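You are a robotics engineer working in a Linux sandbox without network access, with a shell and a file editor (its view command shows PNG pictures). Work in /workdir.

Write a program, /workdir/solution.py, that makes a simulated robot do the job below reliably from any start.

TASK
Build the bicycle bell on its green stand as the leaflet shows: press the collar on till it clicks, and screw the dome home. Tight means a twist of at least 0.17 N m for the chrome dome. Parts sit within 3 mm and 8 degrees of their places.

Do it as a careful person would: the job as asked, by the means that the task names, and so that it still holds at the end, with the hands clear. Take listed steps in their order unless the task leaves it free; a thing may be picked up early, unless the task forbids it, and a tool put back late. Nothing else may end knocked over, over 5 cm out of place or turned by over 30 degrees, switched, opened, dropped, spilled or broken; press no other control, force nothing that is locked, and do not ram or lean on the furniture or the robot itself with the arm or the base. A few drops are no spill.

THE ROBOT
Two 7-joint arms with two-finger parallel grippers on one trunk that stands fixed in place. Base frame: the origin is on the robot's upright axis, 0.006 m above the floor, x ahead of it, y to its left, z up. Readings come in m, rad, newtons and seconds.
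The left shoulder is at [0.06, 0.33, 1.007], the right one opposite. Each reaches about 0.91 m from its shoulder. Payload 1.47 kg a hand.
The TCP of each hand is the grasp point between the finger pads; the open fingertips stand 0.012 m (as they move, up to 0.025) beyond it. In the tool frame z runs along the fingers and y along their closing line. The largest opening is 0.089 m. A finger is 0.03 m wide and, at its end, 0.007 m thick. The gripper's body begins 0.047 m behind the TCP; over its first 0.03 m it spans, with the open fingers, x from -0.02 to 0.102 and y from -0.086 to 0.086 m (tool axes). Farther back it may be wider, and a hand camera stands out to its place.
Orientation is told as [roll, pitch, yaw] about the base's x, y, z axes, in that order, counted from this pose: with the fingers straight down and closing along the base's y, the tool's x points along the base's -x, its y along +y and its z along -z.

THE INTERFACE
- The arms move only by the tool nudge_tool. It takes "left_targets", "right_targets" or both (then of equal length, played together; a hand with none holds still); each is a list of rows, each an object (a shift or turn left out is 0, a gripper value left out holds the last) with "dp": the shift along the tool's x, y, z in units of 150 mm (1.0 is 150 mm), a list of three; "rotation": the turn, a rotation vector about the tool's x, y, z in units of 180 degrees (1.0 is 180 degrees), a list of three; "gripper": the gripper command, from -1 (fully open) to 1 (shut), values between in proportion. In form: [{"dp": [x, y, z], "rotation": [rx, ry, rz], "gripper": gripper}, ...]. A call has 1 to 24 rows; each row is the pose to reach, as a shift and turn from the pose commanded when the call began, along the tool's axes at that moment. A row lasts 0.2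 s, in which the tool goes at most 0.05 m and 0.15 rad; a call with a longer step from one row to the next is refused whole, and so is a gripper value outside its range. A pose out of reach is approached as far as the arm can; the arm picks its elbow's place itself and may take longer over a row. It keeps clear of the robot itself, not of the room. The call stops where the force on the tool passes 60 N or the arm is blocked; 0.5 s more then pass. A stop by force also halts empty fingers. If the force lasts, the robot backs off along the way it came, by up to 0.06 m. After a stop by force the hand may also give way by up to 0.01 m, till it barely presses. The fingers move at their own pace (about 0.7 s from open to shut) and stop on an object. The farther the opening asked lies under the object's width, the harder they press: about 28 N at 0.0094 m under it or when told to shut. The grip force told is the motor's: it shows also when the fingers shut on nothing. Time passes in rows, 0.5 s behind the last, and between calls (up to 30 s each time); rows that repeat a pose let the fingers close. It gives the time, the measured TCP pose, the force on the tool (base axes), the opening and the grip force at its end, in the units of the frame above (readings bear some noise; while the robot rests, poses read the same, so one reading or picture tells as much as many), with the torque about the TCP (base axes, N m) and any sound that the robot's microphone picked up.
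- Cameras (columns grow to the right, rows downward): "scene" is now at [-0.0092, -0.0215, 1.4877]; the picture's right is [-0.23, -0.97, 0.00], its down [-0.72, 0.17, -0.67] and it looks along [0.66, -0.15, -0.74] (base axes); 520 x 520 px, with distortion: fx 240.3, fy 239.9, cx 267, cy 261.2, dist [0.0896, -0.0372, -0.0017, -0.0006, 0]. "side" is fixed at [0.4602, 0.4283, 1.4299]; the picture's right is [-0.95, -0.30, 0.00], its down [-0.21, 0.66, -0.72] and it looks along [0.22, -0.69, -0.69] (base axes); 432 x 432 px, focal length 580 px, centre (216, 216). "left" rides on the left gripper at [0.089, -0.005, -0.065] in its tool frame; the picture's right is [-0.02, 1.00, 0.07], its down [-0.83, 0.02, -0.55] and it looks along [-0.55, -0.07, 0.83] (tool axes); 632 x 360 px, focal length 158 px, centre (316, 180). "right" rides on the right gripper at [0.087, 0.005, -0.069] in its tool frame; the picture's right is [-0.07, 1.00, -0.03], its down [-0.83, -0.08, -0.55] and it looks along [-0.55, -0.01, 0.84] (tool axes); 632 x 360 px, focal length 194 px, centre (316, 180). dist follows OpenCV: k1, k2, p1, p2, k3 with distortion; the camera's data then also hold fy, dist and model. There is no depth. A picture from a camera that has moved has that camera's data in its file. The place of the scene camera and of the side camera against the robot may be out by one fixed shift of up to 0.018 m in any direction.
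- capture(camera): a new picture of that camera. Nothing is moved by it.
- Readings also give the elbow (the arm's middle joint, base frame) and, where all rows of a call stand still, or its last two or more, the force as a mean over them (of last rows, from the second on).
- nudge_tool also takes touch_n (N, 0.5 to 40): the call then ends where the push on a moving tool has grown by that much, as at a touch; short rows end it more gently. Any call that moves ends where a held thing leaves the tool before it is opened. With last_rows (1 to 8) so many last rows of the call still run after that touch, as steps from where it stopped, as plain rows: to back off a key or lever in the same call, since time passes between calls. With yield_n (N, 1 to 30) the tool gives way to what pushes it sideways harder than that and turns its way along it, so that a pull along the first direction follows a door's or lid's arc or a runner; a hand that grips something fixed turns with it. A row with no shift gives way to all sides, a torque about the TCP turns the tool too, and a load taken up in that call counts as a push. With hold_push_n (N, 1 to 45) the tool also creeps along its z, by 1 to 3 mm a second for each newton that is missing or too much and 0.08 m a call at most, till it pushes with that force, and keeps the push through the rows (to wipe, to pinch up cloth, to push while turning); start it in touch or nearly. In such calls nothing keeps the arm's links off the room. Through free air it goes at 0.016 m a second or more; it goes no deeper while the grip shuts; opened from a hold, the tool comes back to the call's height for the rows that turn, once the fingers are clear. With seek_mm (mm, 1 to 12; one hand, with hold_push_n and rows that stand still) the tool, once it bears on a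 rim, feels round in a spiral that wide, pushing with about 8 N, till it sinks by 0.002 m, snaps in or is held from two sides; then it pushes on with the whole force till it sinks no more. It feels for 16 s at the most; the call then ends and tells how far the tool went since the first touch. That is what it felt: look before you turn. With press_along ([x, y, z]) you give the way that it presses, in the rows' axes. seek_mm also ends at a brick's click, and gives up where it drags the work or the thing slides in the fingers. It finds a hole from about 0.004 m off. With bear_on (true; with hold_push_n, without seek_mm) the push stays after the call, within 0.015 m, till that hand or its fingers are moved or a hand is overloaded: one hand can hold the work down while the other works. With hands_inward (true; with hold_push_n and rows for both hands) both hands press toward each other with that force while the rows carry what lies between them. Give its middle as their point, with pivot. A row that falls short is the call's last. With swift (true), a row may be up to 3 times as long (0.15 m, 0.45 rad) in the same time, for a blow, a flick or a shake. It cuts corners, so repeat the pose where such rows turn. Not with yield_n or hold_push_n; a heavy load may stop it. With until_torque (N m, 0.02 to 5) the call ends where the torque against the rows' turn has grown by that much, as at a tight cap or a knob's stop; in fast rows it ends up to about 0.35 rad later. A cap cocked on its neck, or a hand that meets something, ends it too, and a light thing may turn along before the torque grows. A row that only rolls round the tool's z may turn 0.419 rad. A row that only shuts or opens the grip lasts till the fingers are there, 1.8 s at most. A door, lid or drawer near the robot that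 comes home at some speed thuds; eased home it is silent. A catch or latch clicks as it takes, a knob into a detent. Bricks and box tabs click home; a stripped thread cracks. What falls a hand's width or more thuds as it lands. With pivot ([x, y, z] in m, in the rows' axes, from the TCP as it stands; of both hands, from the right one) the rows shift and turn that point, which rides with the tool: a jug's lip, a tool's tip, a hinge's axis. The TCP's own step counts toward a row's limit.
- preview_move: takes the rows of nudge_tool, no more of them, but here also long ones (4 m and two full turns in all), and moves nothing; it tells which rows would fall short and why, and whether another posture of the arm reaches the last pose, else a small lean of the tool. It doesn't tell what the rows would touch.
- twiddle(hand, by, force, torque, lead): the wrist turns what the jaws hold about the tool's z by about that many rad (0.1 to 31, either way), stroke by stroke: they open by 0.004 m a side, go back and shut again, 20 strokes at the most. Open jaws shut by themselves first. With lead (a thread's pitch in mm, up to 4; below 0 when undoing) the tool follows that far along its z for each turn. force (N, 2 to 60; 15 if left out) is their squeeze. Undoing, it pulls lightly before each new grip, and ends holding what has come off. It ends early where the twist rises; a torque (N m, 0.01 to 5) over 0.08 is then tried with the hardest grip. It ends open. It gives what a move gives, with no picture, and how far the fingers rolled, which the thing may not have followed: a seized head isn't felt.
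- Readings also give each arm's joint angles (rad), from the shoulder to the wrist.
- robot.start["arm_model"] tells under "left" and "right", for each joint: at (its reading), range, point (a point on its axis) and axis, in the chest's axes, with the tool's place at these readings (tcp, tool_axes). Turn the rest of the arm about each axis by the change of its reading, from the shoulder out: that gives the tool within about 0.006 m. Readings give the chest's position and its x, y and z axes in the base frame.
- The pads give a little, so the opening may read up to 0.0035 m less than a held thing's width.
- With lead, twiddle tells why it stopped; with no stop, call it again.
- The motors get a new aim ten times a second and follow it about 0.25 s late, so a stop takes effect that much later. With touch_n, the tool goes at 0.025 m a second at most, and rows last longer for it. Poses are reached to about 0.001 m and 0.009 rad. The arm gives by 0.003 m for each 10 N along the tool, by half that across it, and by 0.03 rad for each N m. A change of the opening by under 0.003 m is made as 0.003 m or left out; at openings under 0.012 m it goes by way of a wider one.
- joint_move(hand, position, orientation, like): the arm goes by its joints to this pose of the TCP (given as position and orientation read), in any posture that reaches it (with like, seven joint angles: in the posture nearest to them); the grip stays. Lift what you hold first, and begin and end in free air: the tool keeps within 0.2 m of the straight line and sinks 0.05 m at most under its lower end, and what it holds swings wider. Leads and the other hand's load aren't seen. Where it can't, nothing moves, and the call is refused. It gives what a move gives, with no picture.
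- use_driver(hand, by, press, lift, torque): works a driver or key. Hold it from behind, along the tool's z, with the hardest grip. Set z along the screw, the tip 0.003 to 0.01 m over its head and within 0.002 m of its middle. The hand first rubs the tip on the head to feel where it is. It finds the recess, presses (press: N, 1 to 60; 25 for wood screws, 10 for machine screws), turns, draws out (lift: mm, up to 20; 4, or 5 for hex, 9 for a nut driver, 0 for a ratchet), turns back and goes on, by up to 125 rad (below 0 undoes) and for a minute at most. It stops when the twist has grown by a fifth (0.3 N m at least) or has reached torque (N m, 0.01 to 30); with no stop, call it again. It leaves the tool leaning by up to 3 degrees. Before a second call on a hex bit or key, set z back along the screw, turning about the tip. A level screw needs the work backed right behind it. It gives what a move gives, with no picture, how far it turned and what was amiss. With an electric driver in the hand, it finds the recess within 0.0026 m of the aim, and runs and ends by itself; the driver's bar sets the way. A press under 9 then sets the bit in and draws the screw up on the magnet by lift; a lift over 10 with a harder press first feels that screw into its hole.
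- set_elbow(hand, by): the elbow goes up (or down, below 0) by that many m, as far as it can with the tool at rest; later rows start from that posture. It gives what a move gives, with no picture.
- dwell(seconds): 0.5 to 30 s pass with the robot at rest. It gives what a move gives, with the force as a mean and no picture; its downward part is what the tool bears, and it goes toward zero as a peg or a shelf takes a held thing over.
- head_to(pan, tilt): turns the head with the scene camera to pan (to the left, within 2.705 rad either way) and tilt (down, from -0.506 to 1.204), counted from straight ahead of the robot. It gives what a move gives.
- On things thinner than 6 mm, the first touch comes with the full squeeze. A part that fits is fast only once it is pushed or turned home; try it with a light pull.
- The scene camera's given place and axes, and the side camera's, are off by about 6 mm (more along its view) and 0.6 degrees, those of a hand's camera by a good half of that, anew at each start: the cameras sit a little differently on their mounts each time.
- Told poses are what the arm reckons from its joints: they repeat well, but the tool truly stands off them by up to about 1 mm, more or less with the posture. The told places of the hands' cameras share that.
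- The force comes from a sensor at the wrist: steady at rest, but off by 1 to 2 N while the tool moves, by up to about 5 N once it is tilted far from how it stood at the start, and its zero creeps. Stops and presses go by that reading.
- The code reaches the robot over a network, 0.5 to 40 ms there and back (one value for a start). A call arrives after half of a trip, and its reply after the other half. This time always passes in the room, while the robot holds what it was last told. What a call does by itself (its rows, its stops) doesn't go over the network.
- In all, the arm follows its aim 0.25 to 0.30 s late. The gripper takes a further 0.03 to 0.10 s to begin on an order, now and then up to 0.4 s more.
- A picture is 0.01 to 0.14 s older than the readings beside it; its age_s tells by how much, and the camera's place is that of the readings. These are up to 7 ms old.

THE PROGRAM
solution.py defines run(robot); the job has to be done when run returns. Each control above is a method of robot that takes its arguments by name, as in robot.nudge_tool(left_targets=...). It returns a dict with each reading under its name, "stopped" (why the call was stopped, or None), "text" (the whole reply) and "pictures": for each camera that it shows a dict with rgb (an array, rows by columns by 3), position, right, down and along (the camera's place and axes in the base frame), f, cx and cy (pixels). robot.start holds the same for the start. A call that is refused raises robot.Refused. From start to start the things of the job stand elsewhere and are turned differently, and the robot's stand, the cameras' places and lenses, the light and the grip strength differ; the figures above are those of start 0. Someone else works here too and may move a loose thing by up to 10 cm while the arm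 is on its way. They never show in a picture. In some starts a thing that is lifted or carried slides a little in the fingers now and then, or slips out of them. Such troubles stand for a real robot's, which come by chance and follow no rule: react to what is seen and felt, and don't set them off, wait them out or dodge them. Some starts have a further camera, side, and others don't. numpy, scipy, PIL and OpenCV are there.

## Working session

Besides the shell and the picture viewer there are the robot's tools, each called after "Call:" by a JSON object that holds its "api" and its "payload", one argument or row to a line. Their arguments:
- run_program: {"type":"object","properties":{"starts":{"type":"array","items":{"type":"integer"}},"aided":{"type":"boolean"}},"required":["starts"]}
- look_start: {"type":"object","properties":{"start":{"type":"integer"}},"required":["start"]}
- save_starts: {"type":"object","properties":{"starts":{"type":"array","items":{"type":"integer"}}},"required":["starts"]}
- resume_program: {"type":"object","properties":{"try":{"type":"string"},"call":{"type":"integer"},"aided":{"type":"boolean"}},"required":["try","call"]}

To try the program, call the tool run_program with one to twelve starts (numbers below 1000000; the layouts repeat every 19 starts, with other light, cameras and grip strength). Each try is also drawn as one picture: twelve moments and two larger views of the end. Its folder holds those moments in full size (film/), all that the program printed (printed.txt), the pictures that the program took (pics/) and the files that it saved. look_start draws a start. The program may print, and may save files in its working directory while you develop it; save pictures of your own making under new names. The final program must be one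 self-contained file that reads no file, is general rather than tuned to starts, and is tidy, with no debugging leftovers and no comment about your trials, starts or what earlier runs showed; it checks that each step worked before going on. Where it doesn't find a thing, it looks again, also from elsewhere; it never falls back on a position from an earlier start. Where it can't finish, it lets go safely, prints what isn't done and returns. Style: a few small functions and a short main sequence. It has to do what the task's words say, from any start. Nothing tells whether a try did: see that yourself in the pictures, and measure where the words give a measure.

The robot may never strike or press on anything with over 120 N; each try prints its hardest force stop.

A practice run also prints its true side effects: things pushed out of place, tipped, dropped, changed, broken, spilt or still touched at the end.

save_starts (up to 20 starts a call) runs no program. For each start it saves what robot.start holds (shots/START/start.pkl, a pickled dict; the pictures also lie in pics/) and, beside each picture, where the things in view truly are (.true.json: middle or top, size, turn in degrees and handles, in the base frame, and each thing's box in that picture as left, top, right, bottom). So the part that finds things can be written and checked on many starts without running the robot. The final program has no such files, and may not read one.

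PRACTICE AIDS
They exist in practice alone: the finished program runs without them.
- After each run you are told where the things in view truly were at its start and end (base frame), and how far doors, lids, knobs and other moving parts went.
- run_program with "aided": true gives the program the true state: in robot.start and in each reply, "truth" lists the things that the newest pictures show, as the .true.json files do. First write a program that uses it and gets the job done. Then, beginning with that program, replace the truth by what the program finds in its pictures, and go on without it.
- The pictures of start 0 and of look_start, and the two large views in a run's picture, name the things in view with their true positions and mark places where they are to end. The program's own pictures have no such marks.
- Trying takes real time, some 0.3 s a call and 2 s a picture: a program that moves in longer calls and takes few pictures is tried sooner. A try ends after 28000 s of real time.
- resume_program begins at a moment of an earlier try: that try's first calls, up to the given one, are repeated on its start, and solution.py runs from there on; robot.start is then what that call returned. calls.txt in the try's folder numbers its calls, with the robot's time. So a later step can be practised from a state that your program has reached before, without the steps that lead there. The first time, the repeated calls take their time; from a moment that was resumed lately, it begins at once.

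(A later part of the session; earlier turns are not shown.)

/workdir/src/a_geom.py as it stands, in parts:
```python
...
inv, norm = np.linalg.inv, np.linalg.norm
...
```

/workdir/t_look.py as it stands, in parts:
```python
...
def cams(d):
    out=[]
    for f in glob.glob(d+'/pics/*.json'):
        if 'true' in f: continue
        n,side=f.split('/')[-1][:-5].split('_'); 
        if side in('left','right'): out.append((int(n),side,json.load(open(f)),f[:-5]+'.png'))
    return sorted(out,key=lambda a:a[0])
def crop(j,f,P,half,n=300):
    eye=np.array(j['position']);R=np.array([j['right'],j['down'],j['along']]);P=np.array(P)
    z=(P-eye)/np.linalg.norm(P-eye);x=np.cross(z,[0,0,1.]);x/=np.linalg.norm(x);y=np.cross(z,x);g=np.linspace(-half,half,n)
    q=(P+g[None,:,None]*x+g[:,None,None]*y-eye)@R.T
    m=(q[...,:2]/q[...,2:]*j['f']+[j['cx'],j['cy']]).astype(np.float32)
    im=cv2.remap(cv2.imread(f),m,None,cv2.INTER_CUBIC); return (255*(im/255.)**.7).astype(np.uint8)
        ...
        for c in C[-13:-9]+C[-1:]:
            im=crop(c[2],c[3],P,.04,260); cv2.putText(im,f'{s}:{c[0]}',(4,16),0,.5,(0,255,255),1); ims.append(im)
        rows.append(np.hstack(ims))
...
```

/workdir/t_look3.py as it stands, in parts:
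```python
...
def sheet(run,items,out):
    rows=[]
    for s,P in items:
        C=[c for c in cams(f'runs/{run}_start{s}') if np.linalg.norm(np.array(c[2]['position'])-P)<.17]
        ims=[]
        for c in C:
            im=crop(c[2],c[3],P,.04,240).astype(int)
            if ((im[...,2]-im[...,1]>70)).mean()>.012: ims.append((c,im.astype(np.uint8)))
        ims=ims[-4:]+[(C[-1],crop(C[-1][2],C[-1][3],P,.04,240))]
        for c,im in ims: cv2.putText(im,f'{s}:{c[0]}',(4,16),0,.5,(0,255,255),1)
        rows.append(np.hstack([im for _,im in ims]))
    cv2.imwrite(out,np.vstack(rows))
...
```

View /workdir/v/chk.png

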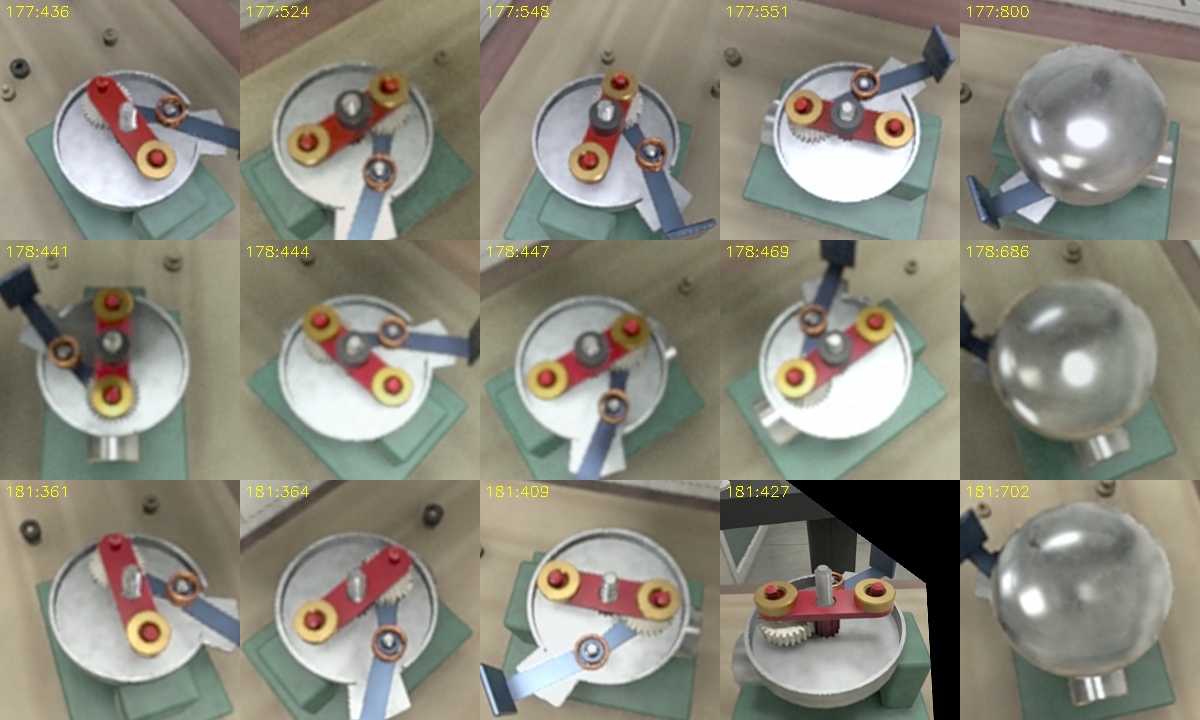

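Call:
{"api": "run_program", "payload": {
  "starts": [184,185,186,187,188,189,190,191,192]
}}

```text
start 184: the program ran to its end; ended at 1323 s after 639 calls; force stops 0; side effects: none; picture: runs/084_start184/film.png
truly, at the start (base frame, m): thumb lever middle [0.614, 0.009, 0.769], turned 115.0 degrees; lever spring middle [0.692, -0.13, 0.769], turned -101.0 degrees; cog middle [0.618, -0.115, 0.769], turned -155.0 degrees; spinner middle [0.566, -0.095, 0.769], turned 177.0 degrees; striker ring middle [0.58, -0.281, 0.769], turned -115.0 degrees; striker ring middle [0.57, -0.33, 0.769], turned -93.0 degrees; collar middle [0.654, -0.296, 0.768], turned -101.0 degrees; chrome dome middle [0.664, -0.342, 0.77], turned 81.0 degrees; black lock nut middle [0.615, 0.123, 0.766], turned -97.0 degrees; lock washer middle [0.613, 0.177, 0.767], turned -97.0 degrees; hub cone middle [0.673, 0.116, 0.768], turned -97.0 degrees; bell base middle [0.64, -0.206, 0.803], turned -101.0 degrees; snap ring middle [0.672, 0.188, 0.767], turned -97.0 degrees; bicycle bell board middle [0.636, -0.205, 0.759], turned -101.0 degrees; driver middle [0.742, 0.117, 0.769], turned -97.0 degrees; hub sprocket middle [0.666, 0.277, 0.767], turned -97.0 degrees
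truly, at the end (base frame, m): thumb lever middle [0.618, -0.194, 0.831], turned -102.0 degrees; lever spring middle [0.621, -0.202, 0.827], turned -59.0 degrees; cog middle [0.635, -0.221, 0.826], turned -163.0 degrees; spinner middle [0.638, -0.208, 0.831], turned 81.0 degrees; striker ring middle [0.642, -0.19, 0.837], turned -114.0 degrees; striker ring middle [0.636, -0.223, 0.837], turned -122.0 degrees; collar middle [0.638, -0.208, 0.839], turned -133.0 degrees; chrome dome middle [0.638, -0.208, 0.839], turned -102.0 degrees; black lock nut middle [0.615, 0.123, 0.766], turned -97.0 degrees; lock washer middle [0.613, 0.177, 0.767], turned -97.0 degrees; snap ring middle [0.672, 0.188, 0.767], turned -97.0 degrees; hub sprocket middle [0.666, 0.277, 0.767], turned -97.0 degrees; driver middle [0.742, 0.117, 0.769], turned -97.0 degrees; ball cage middle [0.755, 0.194, 0.768], turned -97.0 degrees; ball ring middle [0.763, 0.276, 0.764], turned -97.0 degrees; axle stand middle [0.745, 0.376, 0.818], turned -97.0 degrees
The bell is built.

start 185: the program ran to its end; ended at 2027 s after 973 calls; force stops 0; side effects: none; picture: runs/084_start185/film.png
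truly, at the start (base frame, m): thumb lever middle [0.687, 0.083, 0.756], turned -114.0 degrees; lever spring middle [0.673, -0.049, 0.755], turned 4.0 degrees; cog middle [0.593, -0.043, 0.755], turned -177.0 degrees; spinner middle [0.659, 0.019, 0.756], turned 46.0 degrees; striker ring middle [0.576, -0.225, 0.755], turned 82.0 degrees; striker ring middle [0.573, -0.279, 0.755], turned 70.0 degrees; collar middle [0.656, -0.23, 0.755], turned -94.0 degrees; chrome dome middle [0.563, -0.379, 0.754], turned 15.0 degrees; bell base middle [0.629, -0.137, 0.792], turned -94.0 degrees; bicycle bell board middle [0.625, -0.137, 0.745], turned -94.0 degrees; black lock nut middle [0.571, 0.169, 0.752], turned -94.0 degrees; lock washer middle [0.564, 0.225, 0.753], turned -94.0 degrees; hub cone middle [0.632, 0.165, 0.754], turned -94.0 degrees; leaflet middle [0.842, -0.146, 0.863], turned -93.0 degrees; snap ring middle [0.627, 0.241, 0.753], turned -94.0 degrees
truly, at the end (base frame, m): thumb lever middle [0.602, -0.117, 0.822], turned -103.0 degrees; lever spring middle [0.605, -0.126, 0.818], turned -5.0 degrees; cog middle [0.62, -0.145, 0.816], turned -71.0 degrees; spinner middle [0.623, -0.131, 0.822], turned 79.0 degrees; striker ring middle [0.626, -0.113, 0.828], turned 45.0 degrees; striker ring middle [0.62, -0.149, 0.828], turned 34.0 degrees; chrome dome middle [0.623, -0.131, 0.831], turned 166.0 degrees; lock washer middle [0.564, 0.225, 0.753], turned -94.0 degrees; black lock nut middle [0.571, 0.169, 0.752], turned -94.0 degrees; hub cone middle [0.632, 0.165, 0.754], turned -94.0 degrees; snap ring middle [0.627, 0.241, 0.753], turned -94.0 degrees; hub sprocket middle [0.615, 0.334, 0.753], turned -94.0 degrees; driver middle [0.705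, 0.17, 0.755], turned -94.0 degrees; ball cage middle [0.714, 0.253, 0.754], turned -94.0 degrees; ball ring middle [0.716, 0.34, 0.75], turned -94.0 degrees; axle stand middle [0.691, 0.444, 0.807], turned -94.0 degrees
Trouble: the cog slipped out of the fingers
Trouble: the cog is not on its pin
Trouble: the cog is no longer where it was
Trouble: the cog does not go down its pin
Trouble: the ring slipped out of the fingers
The bell is built.

start 186: the program ran to its end; ended at 1703 s after 814 calls; force stops 0; side effects: none; picture: runs/084_start186/film.png
truly, at the start (base frame, m): thumb lever middle [0.61, -0.115, 0.758], turned 144.0 degrees; lever spring middle [0.748, -0.07, 0.757], turned -94.0 degrees; cog middle [0.669, -0.064, 0.757], turned 84.0 degrees; spinner middle [0.693, -0.303, 0.757], turned 100.0 degrees; striker ring middle [0.65, -0.242, 0.757], turned 100.0 degrees; striker ring middle [0.647, -0.295, 0.757], turned -84.0 degrees; collar middle [0.729, -0.248, 0.757], turned -94.0 degrees; chrome dome middle [0.723, -0.374, 0.758], turned -88.0 degrees; black lock nut middle [0.651, 0.157, 0.754], turned -94.0 degrees; lock washer middle [0.646, 0.213, 0.755], turned -94.0 degrees; hub cone middle [0.711, 0.153, 0.755], turned -94.0 degrees; snap ring middle [0.707, 0.227, 0.755], turned -94.0 degrees; bell base middle [0.703, -0.156, 0.793], turned -94.0 degrees; bicycle bell board middle [0.699, -0.156, 0.746], turned -94.0 degrees; driver middle [0.783, 0.157, 0.756], turned -94.0 degrees; hub sprocket middle [0.696, 0.318, 0.754], turned -94.0 degrees
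truly, at the end (base frame, m): thumb lever middle [0.677, -0.147, 0.823], turned -95.0 degrees; lever spring middle [0.68, -0.155, 0.818], turned -95.0 degrees; cog middle [0.698, -0.172, 0.817], turned 55.0 degrees; spinner middle [0.699, -0.158, 0.823], turned 87.0 degrees; striker ring middle [0.701, -0.141, 0.829], turned 101.0 degrees; striker ring middle [0.698, -0.177, 0.829], turned -98.0 degrees; collar middle [0.699, -0.158, 0.831], turned -139.0 degrees; chrome dome middle [0.699, -0.158, 0.831], turned 68.0 degrees; lock washer middle [0.646, 0.213, 0.755], turned -94.0 degrees; black lock nut middle [0.651, 0.157, 0.754], turned -94.0 degrees; hub cone middle [0.711, 0.153, 0.755], turned -94.0 degrees; snap ring middle [0.707, 0.227, 0.755], turned -94.0 degrees; hub sprocket middle [0.696, 0.318, 0.754], turned -94.0 degrees; driver middle [0.783, 0.157, 0.756], turned -94.0 degrees; ball cage middle [0.792, 0.237, 0.756], turned -94.0 degrees; ball ring middle [0.795, 0.322, 0.752], turned -94.0 degrees
Trouble: the cog slipped out of the fingers
Trouble: the collar slipped out of the fingers
The bell is built.

start 187: the program ran to its end; ended at 1831 s after 863 calls; force stops 0; side effects: none; picture: runs/084_start187/film.png
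truly, at the start (base frame, m): thumb lever middle [0.606, -0.083, 0.748], turned -53.0 degrees; lever spring middle [0.741, -0.024, 0.758], turned -90.0 degrees; cog middle [0.665, -0.024, 0.758], turned 90.0 degrees; spinner middle [0.729, 0.108, 0.758], turned 110.0 degrees; striker ring middle [0.659, -0.197, 0.757], turned -81.0 degrees; striker ring middle [0.659, -0.247, 0.757], turned 99.0 degrees; collar middle [0.735, -0.197, 0.757], turned -90.0 degrees; chrome dome middle [0.655, -0.33, 0.759], turned 1.0 degrees; black lock nut middle [0.629, 0.197, 0.756], turned -90.0 degrees; lock washer middle [0.619, 0.252, 0.757], turned -90.0 degrees
truly, at the end (base frame, m): thumb lever middle [0.683, -0.101, 0.821], turned -92.0 degrees; lever spring middle [0.687, -0.109, 0.816], turned -125.0 degrees; cog middle [0.705, -0.124, 0.815], turned 86.0 degrees; spinner middle [0.705, -0.11, 0.821], turned -90.0 degrees; striker ring middle [0.706, -0.092, 0.826], turned -83.0 degrees; striker ring middle [0.706, -0.128, 0.826], turned 77.0 degrees; collar middle [0.705, -0.11, 0.829], turned -91.0 degrees; chrome dome middle [0.705, -0.11, 0.829], turned -130.0 degrees; lock washer middle [0.619, 0.252, 0.757], turned -90.0 degrees; black lock nut middle [0.629, 0.197, 0.756], turned -90.0 degrees; hub cone middle [0.689, 0.197, 0.757], turned -90.0 degrees; snap ring middle [0.679, 0.271, 0.756], turned -90.0 degrees; hub sprocket middle [0.662, 0.361, 0.756], turned -90.0 degrees; driver middle [0.76, 0.206, 0.758], turned -90.0 degrees; ball cage middle [0.763, 0.288, 0.757], turned -90.0 degrees; ball ring middle [0.761, 0.373, 0.753], turned -90.0 degrees
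Trouble: the ring slipped out of the fingers
The bell is built.

start 188: the program ran to its end; ended at 1976 s after 908 calls; force stops 0; side effects: none; picture: runs/084_start188/film.png
truly, at the start (base frame, m): thumb lever middle [0.551, -0.139, 0.755], turned 172.0 degrees; cog middle [0.605, -0.002, 0.754], turned -99.0 degrees; spinner middle [0.642, 0.153, 0.74], turned 161.0 degrees; collar middle [0.684, -0.142, 0.748], turned 154.0 degrees; chrome dome middle [0.659, -0.315, 0.75], turned -141.0 degrees; bell base middle [0.643, -0.082, 0.787], turned -89.0 degrees; bicycle bell board middle [0.64, -0.082, 0.745], turned -89.0 degrees; black lock nut middle [0.566, 0.214, 0.754], turned -89.0 degrees; lock washer middle [0.555, 0.27, 0.755], turned -89.0 degrees; hub cone middle [0.627, 0.215, 0.755], turned -89.0 degrees; snap ring middle [0.616, 0.291, 0.755], turned -89.0 degrees
truly, at the end (base frame, m): thumb lever middle [0.62, -0.061, 0.813], turned -103.0 degrees; cog middle [0.635, -0.088, 0.808], turned 161.0 degrees; spinner middle [0.638, -0.075, 0.813], turned -106.0 degrees; collar middle [0.638, -0.075, 0.821], turned 142.0 degrees; chrome dome middle [0.638, -0.075, 0.821], turned -97.0 degrees; lock washer middle [0.555, 0.27, 0.755], turned -89.0 degrees; black lock nut middle [0.566, 0.214, 0.754], turned -89.0 degrees; hub cone middle [0.627, 0.215, 0.755], turned -89.0 degrees; snap ring middle [0.616, 0.291, 0.755], turned -89.0 degrees; hub sprocket middle [0.596, 0.382, 0.754], turned -89.0 degrees; driver middle [0.699, 0.227, 0.756], turned -89.0 degrees; ball cage middle [0.701, 0.309, 0.748], turned -89.0 degrees; ball ring middle [0.696, 0.396, 0.752], turned -89.0 degrees; axle stand middle [0.663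, 0.498, 0.809], turned -89.0 degrees; hub gear board middle [0.633, 0.493, 0.746], turned -89.0 degrees; bell base middle [0.637, -0.075, 0.787], turned -106.0 degrees
Trouble: the cog does not go down its pin
Trouble: the spinner is no longer where it was
Trouble: the dome bears too soon
The bell is built.

start 189: the program ran to its end; ended at 1383 s after 668 calls; force stops 0; side effects: none; picture: runs/084_start189/film.png
truly, at the start (base frame, m): thumb lever middle [0.642, 0.073, 0.77], turned -108.0 degrees; lever spring middle [0.713, -0.048, 0.77], turned 57.0 degrees; cog middle [0.641, -0.042, 0.77], turned 92.0 degrees; spinner middle [0.564, 0.091, 0.758], turned -119.0 degrees; striker ring middle [0.622, -0.205, 0.77], turned 78.0 degrees; striker ring middle [0.618, -0.253, 0.77], turned -92.0 degrees; collar middle [0.696, -0.226, 0.764], turned -86.0 degrees; chrome dome middle [0.675, -0.393, 0.759], turned 3.0 degrees; black lock nut middle [0.605, 0.184, 0.768], turned -91.0 degrees; lock washer middle [0.596, 0.238, 0.769], turned -91.0 degrees; bell base middle [0.671, -0.127, 0.803], turned -95.0 degrees; bicycle bell board middle [0.667, -0.127, 0.76], turned -95.0 degrees; hub cone middle [0.663, 0.183, 0.77], turned -91.0 degrees; snap ring middle [0.655, 0.255, 0.769], turned -91.0 degrees; hub sprocket middle [0.64, 0.343, 0.769], turned -91.0 degrees; driver middle [0.733, 0.191, 0.771], turned -91.0 degrees
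truly, at the end (base frame, m): thumb lever middle [0.653, -0.117, 0.83], turned -96.0 degrees; lever spring middle [0.657, -0.124, 0.826], turned 54.0 degrees; cog middle [0.672, -0.141, 0.825], turned 77.0 degrees; spinner middle [0.674, -0.128, 0.83], turned -100.0 degrees; striker ring middle [0.676, -0.113, 0.835], turned 84.0 degrees; striker ring middle [0.67, -0.144, 0.835], turned -104.0 degrees; collar middle [0.674, -0.128, 0.837], turned -97.0 degrees; chrome dome middle [0.674, -0.128, 0.838], turned -67.0 degrees; lock washer middle [0.596, 0.238, 0.769], turned -91.0 degrees; black lock nut middle [0.605, 0.184, 0.768], turned -91.0 degrees; hub cone middle [0.663, 0.183, 0.77], turned -91.0 degrees; snap ring middle [0.655, 0.255, 0.769], turned -91.0 degrees; hub sprocket middle [0.64, 0.343, 0.769], turned -91.0 degrees; driver middle [0.733, 0.191, 0.771], turned -91.0 degrees; ball cage middle [0.737, 0.27, 0.77], turned -91.0 degrees; ball ring middle [0.736, 0.353, 0.766], turned -91.0 degrees
The bell is built.

start 190: the program ran to its end; ended at 1384 s after 667 calls; force stops 0; side effects: none; picture: runs/084_start190/film.png
truly, at the start (base frame, m): thumb lever middle [0.591, -0.018, 0.758], turned 111.0 degrees; lever spring middle [0.734, -0.034, 0.758], turned -95.0 degrees; cog middle [0.654, -0.027, 0.758], turned 144.0 degrees; spinner middle [0.64, 0.067, 0.758], turned -164.0 degrees; striker ring middle [0.632, -0.208, 0.758], turned -77.0 degrees; striker ring middle [0.627, -0.261, 0.758], turned 83.0 degrees; collar middle [0.712, -0.215, 0.757], turned -95.0 degrees; chrome dome middle [0.56, -0.324, 0.755], turned -153.0 degrees; bell base middle [0.687, -0.121, 0.795], turned -95.0 degrees
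truly, at the end (base frame, m): thumb lever middle [0.666, -0.109, 0.825], turned -96.0 degrees; lever spring middle [0.669, -0.118, 0.82], turned -97.0 degrees; cog middle [0.687, -0.136, 0.819], turned 126.0 degrees; spinner middle [0.688, -0.122, 0.824], turned -96.0 degrees; striker ring middle [0.687, -0.14, 0.83], turned -138.0 degrees; striker ring middle [0.691, -0.105, 0.83], turned 53.0 degrees; collar middle [0.688, -0.122, 0.833], turned -95.0 degrees; chrome dome middle [0.688, -0.122, 0.833], turned -10.0 degrees; black lock nut middle [0.641, 0.195, 0.754], turned -95.0 degrees; lock washer middle [0.637, 0.25, 0.755], turned -95.0 degrees; hub cone middle [0.7, 0.19, 0.756], turned -95.0 degrees; snap ring middle [0.697, 0.264, 0.755], turned -95.0 degrees; hub sprocket middle [0.688, 0.354, 0.755], turned -95.0 degrees; driver middle [0.771, 0.193, 0.757], turned -95.0 degrees; ball cage middle [0.781, 0.272, 0.748], turned -95.0 degrees; ball ring middle [0.786, 0.356, 0.752], turned -95.0 degrees
The bell is built.

start 191: the program ran to its end; ended at 1654 s after 780 calls; force stops 0; side effects: none; picture: runs/084_start191/film.png
truly, at the start (base frame, m): thumb lever middle [0.603, 0.05, 0.755], turned -32.0 degrees; lever spring middle [0.752, 0.052, 0.758], turned 93.0 degrees; cog middle [0.664, 0.061, 0.764], turned 42.0 degrees; spinner middle [0.579, -0.052, 0.752], turned -103.0 degrees; striker ring middle [0.649, -0.106, 0.764], turned -99.0 degrees; striker ring middle [0.646, -0.155, 0.764], turned -94.0 degrees; collar middle [0.724, -0.132, 0.758], turned 100.0 degrees; chrome dome middle [0.675, -0.268, 0.759], turned 89.0 degrees
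truly, at the end (base frame, m): thumb lever middle [0.683, -0.015, 0.826], turned -94.0 degrees; lever spring middle [0.687, -0.023, 0.821], turned 100.0 degrees; cog middle [0.704, -0.039, 0.82], turned 43.0 degrees; spinner middle [0.704, -0.025, 0.825], turned -90.0 degrees; striker ring middle [0.705, -0.009, 0.831], turned -94.0 degrees; striker ring middle [0.705, -0.042, 0.831], turned -104.0 degrees; collar middle [0.704, -0.025, 0.833], turned -179.0 degrees; chrome dome middle [0.704, -0.025, 0.834], turned -39.0 degrees; black lock nut middle [0.643, 0.298, 0.762], turned -93.0 degrees; lock washer middle [0.637, 0.351, 0.763], turned -93.0 degrees; hub cone middle [0.701, 0.294, 0.763], turned -93.0 degrees; snap ring middle [0.696, 0.366, 0.763], turned -93.0 degrees; hub sprocket middle [0.684, 0.453, 0.762], turned -93.0 degrees; driver middle [0.77, 0.3, 0.764], turned -93.0 degrees; ball cage middle [0.777, 0.377, 0.756], turned -93.0 degrees; ball ring middle [0.779, 0.459, 0.76], turned -93.0 degrees
The bell is built.

start 192: the program ran to its end; ended at 1461 s after 708 calls; force stops 1, the hardest at 60 N; side effects: none; picture: runs/084_start192/film.png
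truly, at the start (base frame, m): thumb lever middle [0.611, 0.049, 0.759], turned -175.0 degrees; lever spring middle [0.682, -0.127, 0.77], turned 141.0 degrees; cog middle [0.613, -0.117, 0.77], turned -116.0 degrees; spinner middle [0.704, -0.037, 0.77], turned -151.0 degrees; striker ring middle [0.586, -0.273, 0.77], turned -84.0 degrees; striker ring middle [0.579, -0.319, 0.77], turned 96.0 degrees; chrome dome middle [0.687, -0.366, 0.771], turned -40.0 degrees; black lock nut middle [0.609, 0.119, 0.77], turned -96.0 degrees; lock washer middle [0.605, 0.174, 0.771], turned -96.0 degrees; hub cone middle [0.669, 0.113, 0.771], turned -96.0 degrees; snap ring middle [0.666, 0.188, 0.771], turned -96.0 degrees; bell base middle [0.637, -0.201, 0.802], turned -98.0 degrees
truly, at the end (base frame, m): thumb lever middle [0.617, -0.189, 0.828], turned -102.0 degrees; lever spring middle [0.619, -0.196, 0.824], turned 120.0 degrees; cog middle [0.633, -0.214, 0.823], turned -126.0 degrees; spinner middle [0.636, -0.201, 0.828], turned -101.0 degrees; striker ring middle [0.633, -0.218, 0.833], turned -87.0 degrees; striker ring middle [0.639, -0.187, 0.833], turned 121.0 degrees; chrome dome middle [0.636, -0.201, 0.836], turned -89.0 degrees; lock washer middle [0.605, 0.174, 0.771], turned -96.0 degrees; black lock nut middle [0.609, 0.119, 0.77], turned -96.0 degrees; hub cone middle [0.669, 0.113, 0.771], turned -96.0 degrees; snap ring middle [0.666, 0.188, 0.771], turned -96.0 degrees; hub sprocket middle [0.658, 0.278, 0.77], turned -96.0 degrees; driver middle [0.74, 0.116, 0.772], turned -96.0 degrees; ball cage middle [0.751, 0.196, 0.764], turned -96.0 degrees; ball ring middle [0.757, 0.28, 0.768], turned -96.0 degrees; axle stand middle [0.736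, 0.382, 0.823], turned -96.0 degrees
Trouble: the lever slipped out of the fingers
The bell is built.
```

```bash
cd /workdir; cat > t_look4.py <<'E'
from t_look import *
import sys
rows=[]
for run,s,P in eval(sys.argv[1]):
    C=[c for c in cams(f'runs/{run}_start{s}') if np.linalg.norm(np.array(c[2]['position'])-P)<.2]
    ims=[]
    for c in C:
        im=crop(c[2],c[3],P,.04,240).astype(int);m=im[60:180,60:180]
        if ((m[...,2]-m[...,1]>40)).mean()>.03: ims.append((c,im.astype(np.uint8)))
    ims=ims[-5:]+[(C[-1],crop(C[-1][2],C[-1][3],P,.04,240))]
    for c,im in ims: cv2.putText(im,f'{s}:{c[0]}',(4,16),0,.5,(0,255,255),1)
    rows.append(np.hstack([im for _,im in ims]))
cv2.imwrite('v/chk.png',np.vstack(rows))
E
python3 t_look4.py "(('083',181,(.637,-.175,.835)),('084',185,(.623,-.131,.825)),('084',188,(.638,-.075,.815)),('084',192,(.636,-.201,.83)))"; grep -n "RELEASE" src/*.py; sed -n 1,140p src/g_grasp.py
```

```text
src/g_grasp.py:5:RELEASE, STROKE = 5.0, np.pi / 2
src/g_grasp.py:75:                           for pose in sweep for opening in (width, width + RELEASE))
src/g_grasp.py:170:                and hand_room(things, pose, width + RELEASE + 3) > 0.4
src/h_build.py:44:def let_go(hand, spare=RELEASE):
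src/h_build.py:55:    let_go(hand, RELEASE + 3)
src/h_build.py:381:            hand.set_jaws(hand.opening + RELEASE)


# ---------------------------------------------------------------- planning a grasp

RELEASE, STROKE = 5.0, np.pi / 2
TILTS, ANGLES = np.arange(-30, 61, 6) * DEG, np.arange(0, 360, 3) * DEG


@dataclasses.dataclass
class Plan:
    """The hand takes a part at the pick pose and lets it go at the put pose: on its seat, or else on the board."""
    hand: Hand
    pick: np.ndarray
    opening: float
    width: float
    grip: np.ndarray
    put: np.ndarray
    fits: bool


def by_cost(choices):
    return sorted(choices, key=lambda choice: choice[0])


def refined(choices, refine):
    """Takes choices that come cheapest first, and yields in that order the dearer ones that refine makes of them."""
    waiting = []
    for choice in choices:
        while waiting and waiting[0][0] <= choice[0]:
            yield waiting.pop(0)
        waiting = by_cost([*waiting, *refine(*choice)])
    yield from waiting


def hand_room(things, pose, opening):
    """The room about a hand at this pose and on its way down to it."""
    room = 4.0
    for height in (0, 4, 10, 18, 28):
        if room > 0:
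            room = gap(hand_shape(round(opening)), above(pose, height), things, room)
    return room


def pick_room(bench, hand, part, pose, width):
    """The room about a hand that takes the part at this pose, and the opening to come with."""
    cores = apply(pose, finger_cores(width))
    if (np.any(cores[:, 2] < bench.ground.under(cores))
            or not hand.reaches(pose, 4) or not hand.reaches(above(pose, 30), 2)
            or any(norm(at(miss)) < 4 and norm(turn_of(miss)) < 10 * DEG
                   for miss in (inv(pose) @ failed for failed in part.failed_picks))):
        return 0, width
    room, choices = gap(hand_shape(round(width)), pose, bench.things(part), 4), [(0, width)]
    for opening in width + np.array([14, 9, 5]):
        if room > 0.3 and choices[-1][0] < 0.8 * room:
            choices.append((min(room, hand_room(bench.things(), pose, opening)), opening))
    return max(choices)


def tool_on(frame, width, offset, tilt):
    """The pose of a tool with its fingertips on a hold, set off along the pads and tilted camera side up."""
    return frame @ DOWN @ turn(y=tilt) @ shift(offset, 0, 2 - fingertip(width))


def fitting_grips(bench, part):
    """The ways to hold the part on its seat, the best first: (cost, hand, width, grip, the tool's pose)."""
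    things, seat = bench.things(part), bench.seat(part)
    strokes = [about(at(seat), turn(z=-share * STROKE)) for share in ((0, 0.5, 1) if part.name == "dome" else (0,))]

    def tried(cost, frame, width, offset, tilt):
        for hand, twin, flip in itertools.product(bench.hands, part.twins[:max(1, part.symmetry // 2)], (0, np.pi)):
            grip = inv(tool_on(frame @ turn(z=flip), width, offset, tilt * DEG))
            sweep = strokes @ seat @ twin @ inv(grip)
            if hand.reaches(above(sweep[0], part.entry + 8), 2) and all(hand.reaches(pose, 3) for pose in sweep):
                room = min(hand_room(things, above(pose, part.slack), opening)
                           for pose in sweep for opening in (width, width + RELEASE))
                if room > 0.3:
                    yield cost + 1 / room - 0.25, hand, width, grip, sweep[0]

    holds = enumerate(part.holds[:2 if part.name == "spinner" else 1])
    return refined(by_cost((2 * rank + 0.02 * offset ** 2 + 0.4 * abs(tilt), *hold, offset, tilt)
                           for rank, hold in holds for offset in (0, -5, 5, 9) for tilt in range(-12, 25, 6)), tried)


def fit_to_take(bench, part, pose, margin=0):
    """Tells whether the part is upright enough. The dome's lean is hard to see, so it has to be clear of edges."""
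    if part.name != "dome":
        return min(map(lean, pose @ part.twins)) < 50 * DEG
    under, around = (bench.ground.under(at(pose) + circle(bench.size * radius + margin, 0)) for radius in (22, 38))
    return lean(pose) < 5 * DEG and around.max() < under.min() + 1


def direct_plans(bench, part):
    """The plans that take the part straight to its seat, the best first."""
    def tried(cost, hand, width, grip, put):
        for pick in part.pose @ part.twins @ inv(grip):
            if lean(pick @ DOWN) < 45 * DEG:
                room, opening = pick_room(bench, hand, part, pick, width)
                if room > 0.4:
                    roll = abs(hand.wrist(pick)[1] - hand.wrist(put)[1])
                    yield (cost + 2 / room - 0.5 + 0.2 * roll + 3 * lean(pick @ DOWN) ** 2,
                           Plan(hand, pick, opening, width, grip, put, True))

    others = [other for other in bench.parts if other is not part]
    due = all(other.fitted for other in others[:bench.parts.index(part)]) and not any(map(bench.astray, others))
    if due and fit_to_take(bench, part, part.pose):
        for _, plan in refined(fitting_grips(bench, part), tried):
            yield plan


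def spot_room(bench, part, point):
    """How far a place is from anything that rises over it."""
    ring = np.vstack([point + circle(radius, 4) for radius in range(2, 37, 3)])
    taken = [shape.distances(apply(inv(pose), ring)) < 3 for shape, pose in bench.things(part)]
    return norm(ring - point, axis=1)[np.any([bench.ground.under(ring) > ring[:, 2], *taken], axis=0)].min(initial=36)


def stretch_to(hands, point):
    """How far the nearest of these arms stretches to get at a place from above."""
    return min(hand.wrist(shift(*point + 50 * UP) @ DOWN)[0] for hand in hands)


def free_spots(bench, part, hands):
    """Places on the board that these hands reach from above; first come the roomy ones, far from its edges."""
    choices = []
    for x, y in itertools.product(range(-190, 191, 20), (-84, -72, -55, -35, -15, 0, 15)):
        point = apply(bench.board_pose, (bench.size * x, bench.size * y, 0))
        if stretch_to(hands, point) < FULL_STRETCH - 25 and (room := spot_room(bench, part, point)) > 14:
            choices.append((0.4 * max(0, -50 - y, abs(x) - 160) + 0.04 * norm(point - part.middle()) - room, point))
    return [point for _, point in by_cost(choices)]


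def can_stand_up(bench, part, pose):
    """Tells whether a hand could lean in along the bore of a tipped part, as it must to stand it up."""
    tool = (shift(*apply(pose, part.shape.middle) + 15 * UP) @ turn(z=np.arctan2(pose[1, 2], pose[0, 2]))
            @ tool_on(np.eye(4), 40, 12, TILTS[-1]))
    swerves = [about(at(pose), turn(z=angle * DEG)) @ tool for angle in (-12, 0, 12)]
    return (any(all(hand.reaches(tool, 15) for tool in swerves) for hand in bench.hands)
            and all(gap(hand_shape(70), shift(z=-8) @ tool, bench.things(part)) > 1 for tool in swerves))
```

View /workdir/v/chk.png

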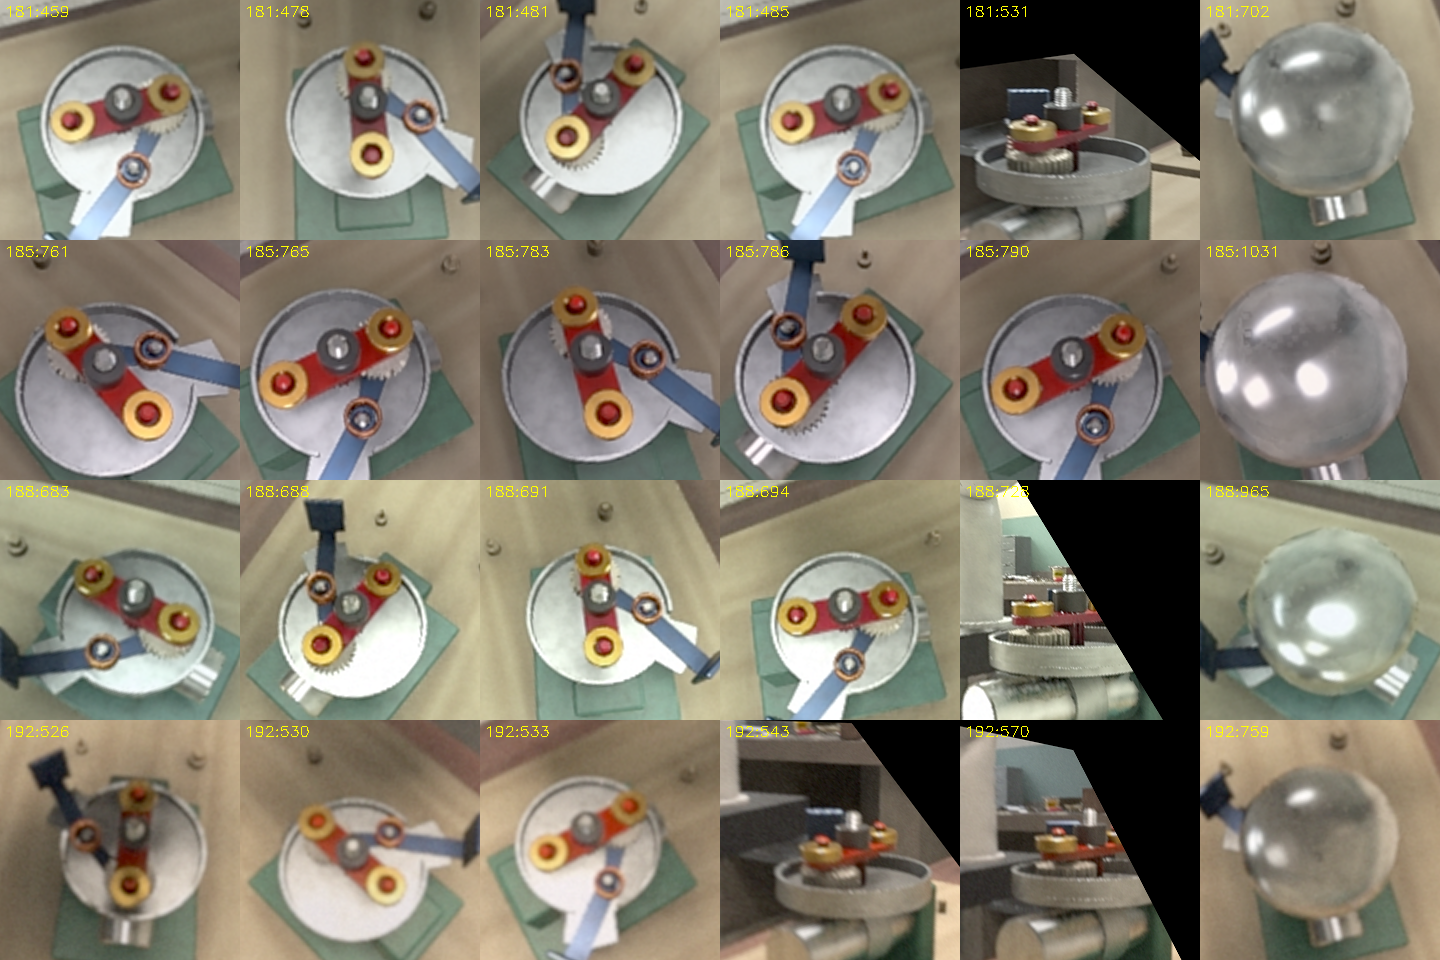

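```bash
cd /workdir && cmp solution.py old/final_v32.py && cmp solution.py runs/084_start192/solution.py && echo "solution.py = tested file"; grep -v "nudge_tool$\|dwell$\|capture$\|preview_move$\|joint_move$\|set_elbow$" runs/084_start192/calls.txt | head; python3 - <<'E'
for d in ('082_start173','084_start192'):
    L=[l.split() for l in open(f'/workdir/runs/{d}/calls.txt')];t=0;row=[];print(d)
    for n,T,_,k,*r in L:
        T=float(T)
        if k=='nudge_tool': row.append('%.1f'%(T-t))
        if k=='capture':
            if 8<=len(row)<=14 and int(n)<520: print('  ',n,*row)
            row=[]
        t=T
E
```

```text
solution.py = tested file
082_start173
   193 4.3 2.3 2.0 1.5 1.6 1.5 1.5 1.8 1.9 5.6 1.6 1.7
   204 1.5 1.5 1.8 1.9 1.7 1.4 2.2 2.0 1.6
   239 4.5 2.6 1.7 1.6 1.5 1.8 1.5 1.8 1.9 5.6 1.7
   251 1.7 1.4 1.7 1.7 1.1 2.0 2.1 1.4 2.0 1.6
   285 4.5 2.1 2.0 1.5 1.6 1.5 1.6 1.7 2.0 4.3 1.9
   296 1.5 1.4 1.9 1.9 1.5 1.5 2.2 2.0 1.6
   329 4.5 2.2 1.9 1.6 1.5 1.7 1.6 1.9 2.0 5.4 0.9
   344 1.5 1.4 1.9 2.2 1.9 2.4 1.9 1.9 1.3 1.2 2.1 2.0 1.9
   378 4.5 2.3 2.0 1.5 1.6 1.5 1.6 1.7 2.0 3.8 1.4
   388 1.5 1.4 1.9 2.0 1.5 2.1 2.1 1.6
   421 4.3 2.4 1.7 2.0 1.5 1.8 1.5 1.8 1.9 5.3 1.4
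   431 1.5 1.3 2.0 1.7 1.6 2.1 2.0 1.6
   467 4.5 2.4 1.7 1.8 1.7 1.8 1.5 1.8 2.1 3.9 0.9
   478 1.6 1.5 1.8 1.3 3.1 1.5 2.2 2.0 1.6
084_start192
   118 4.3 2.4 2.0 1.8 1.6 1.6 1.5 2.0 1.5 1.4 5.5 0.8 2.1 3.1
   166 4.3 2.3 2.0 1.6 1.7 1.6 1.6 1.8 2.0 5.6 2.2 1.8
   179 2.0 1.4 2.2 1.6 2.0 1.6 1.4 1.4 2.2 2.1 1.9
   214 4.5 2.4 2.0 1.5 1.6 1.6 1.6 1.8 2.0 4.3 1.8
   225 1.6 1.4 1.9 1.6 1.6 2.2 1.5 2.0 1.6
   261 4.5 2.4 2.0 1.6 1.7 1.6 1.6 2.0 2.0 4.1 1.8
   273 1.7 1.4 1.8 1.9 1.4 1.7 2.2 1.5 2.0 1.7
   307 4.5 2.6 1.8 1.8 1.5 1.6 1.6 2.0 2.0 5.6 1.0
   321 1.8 1.4 1.9 2.2 2.2 2.0 2.2 1.8 1.6 2.1 2.1 1.6
   355 4.7 2.4 1.8 1.8 1.6 1.6 1.5 1.8 2.0 4.7 1.4
   365 1.8 1.4 1.8 1.9 1.6 2.2 2.0 1.7
   399 4.5 2.4 1.9 1.6 1.6 1.8 1.6 1.7 2.0 3.5 1.4
   409 1.7 1.2 2.0 1.7 1.6 2.2 1.9 1.6
   442 4.7 2.2 1.8 1.8 1.6 1.6 1.6 1.7 2.0 4.5 1.2
   452 1.7 1.4 1.6 2.3 1.6 2.2 2.0 1.7
```

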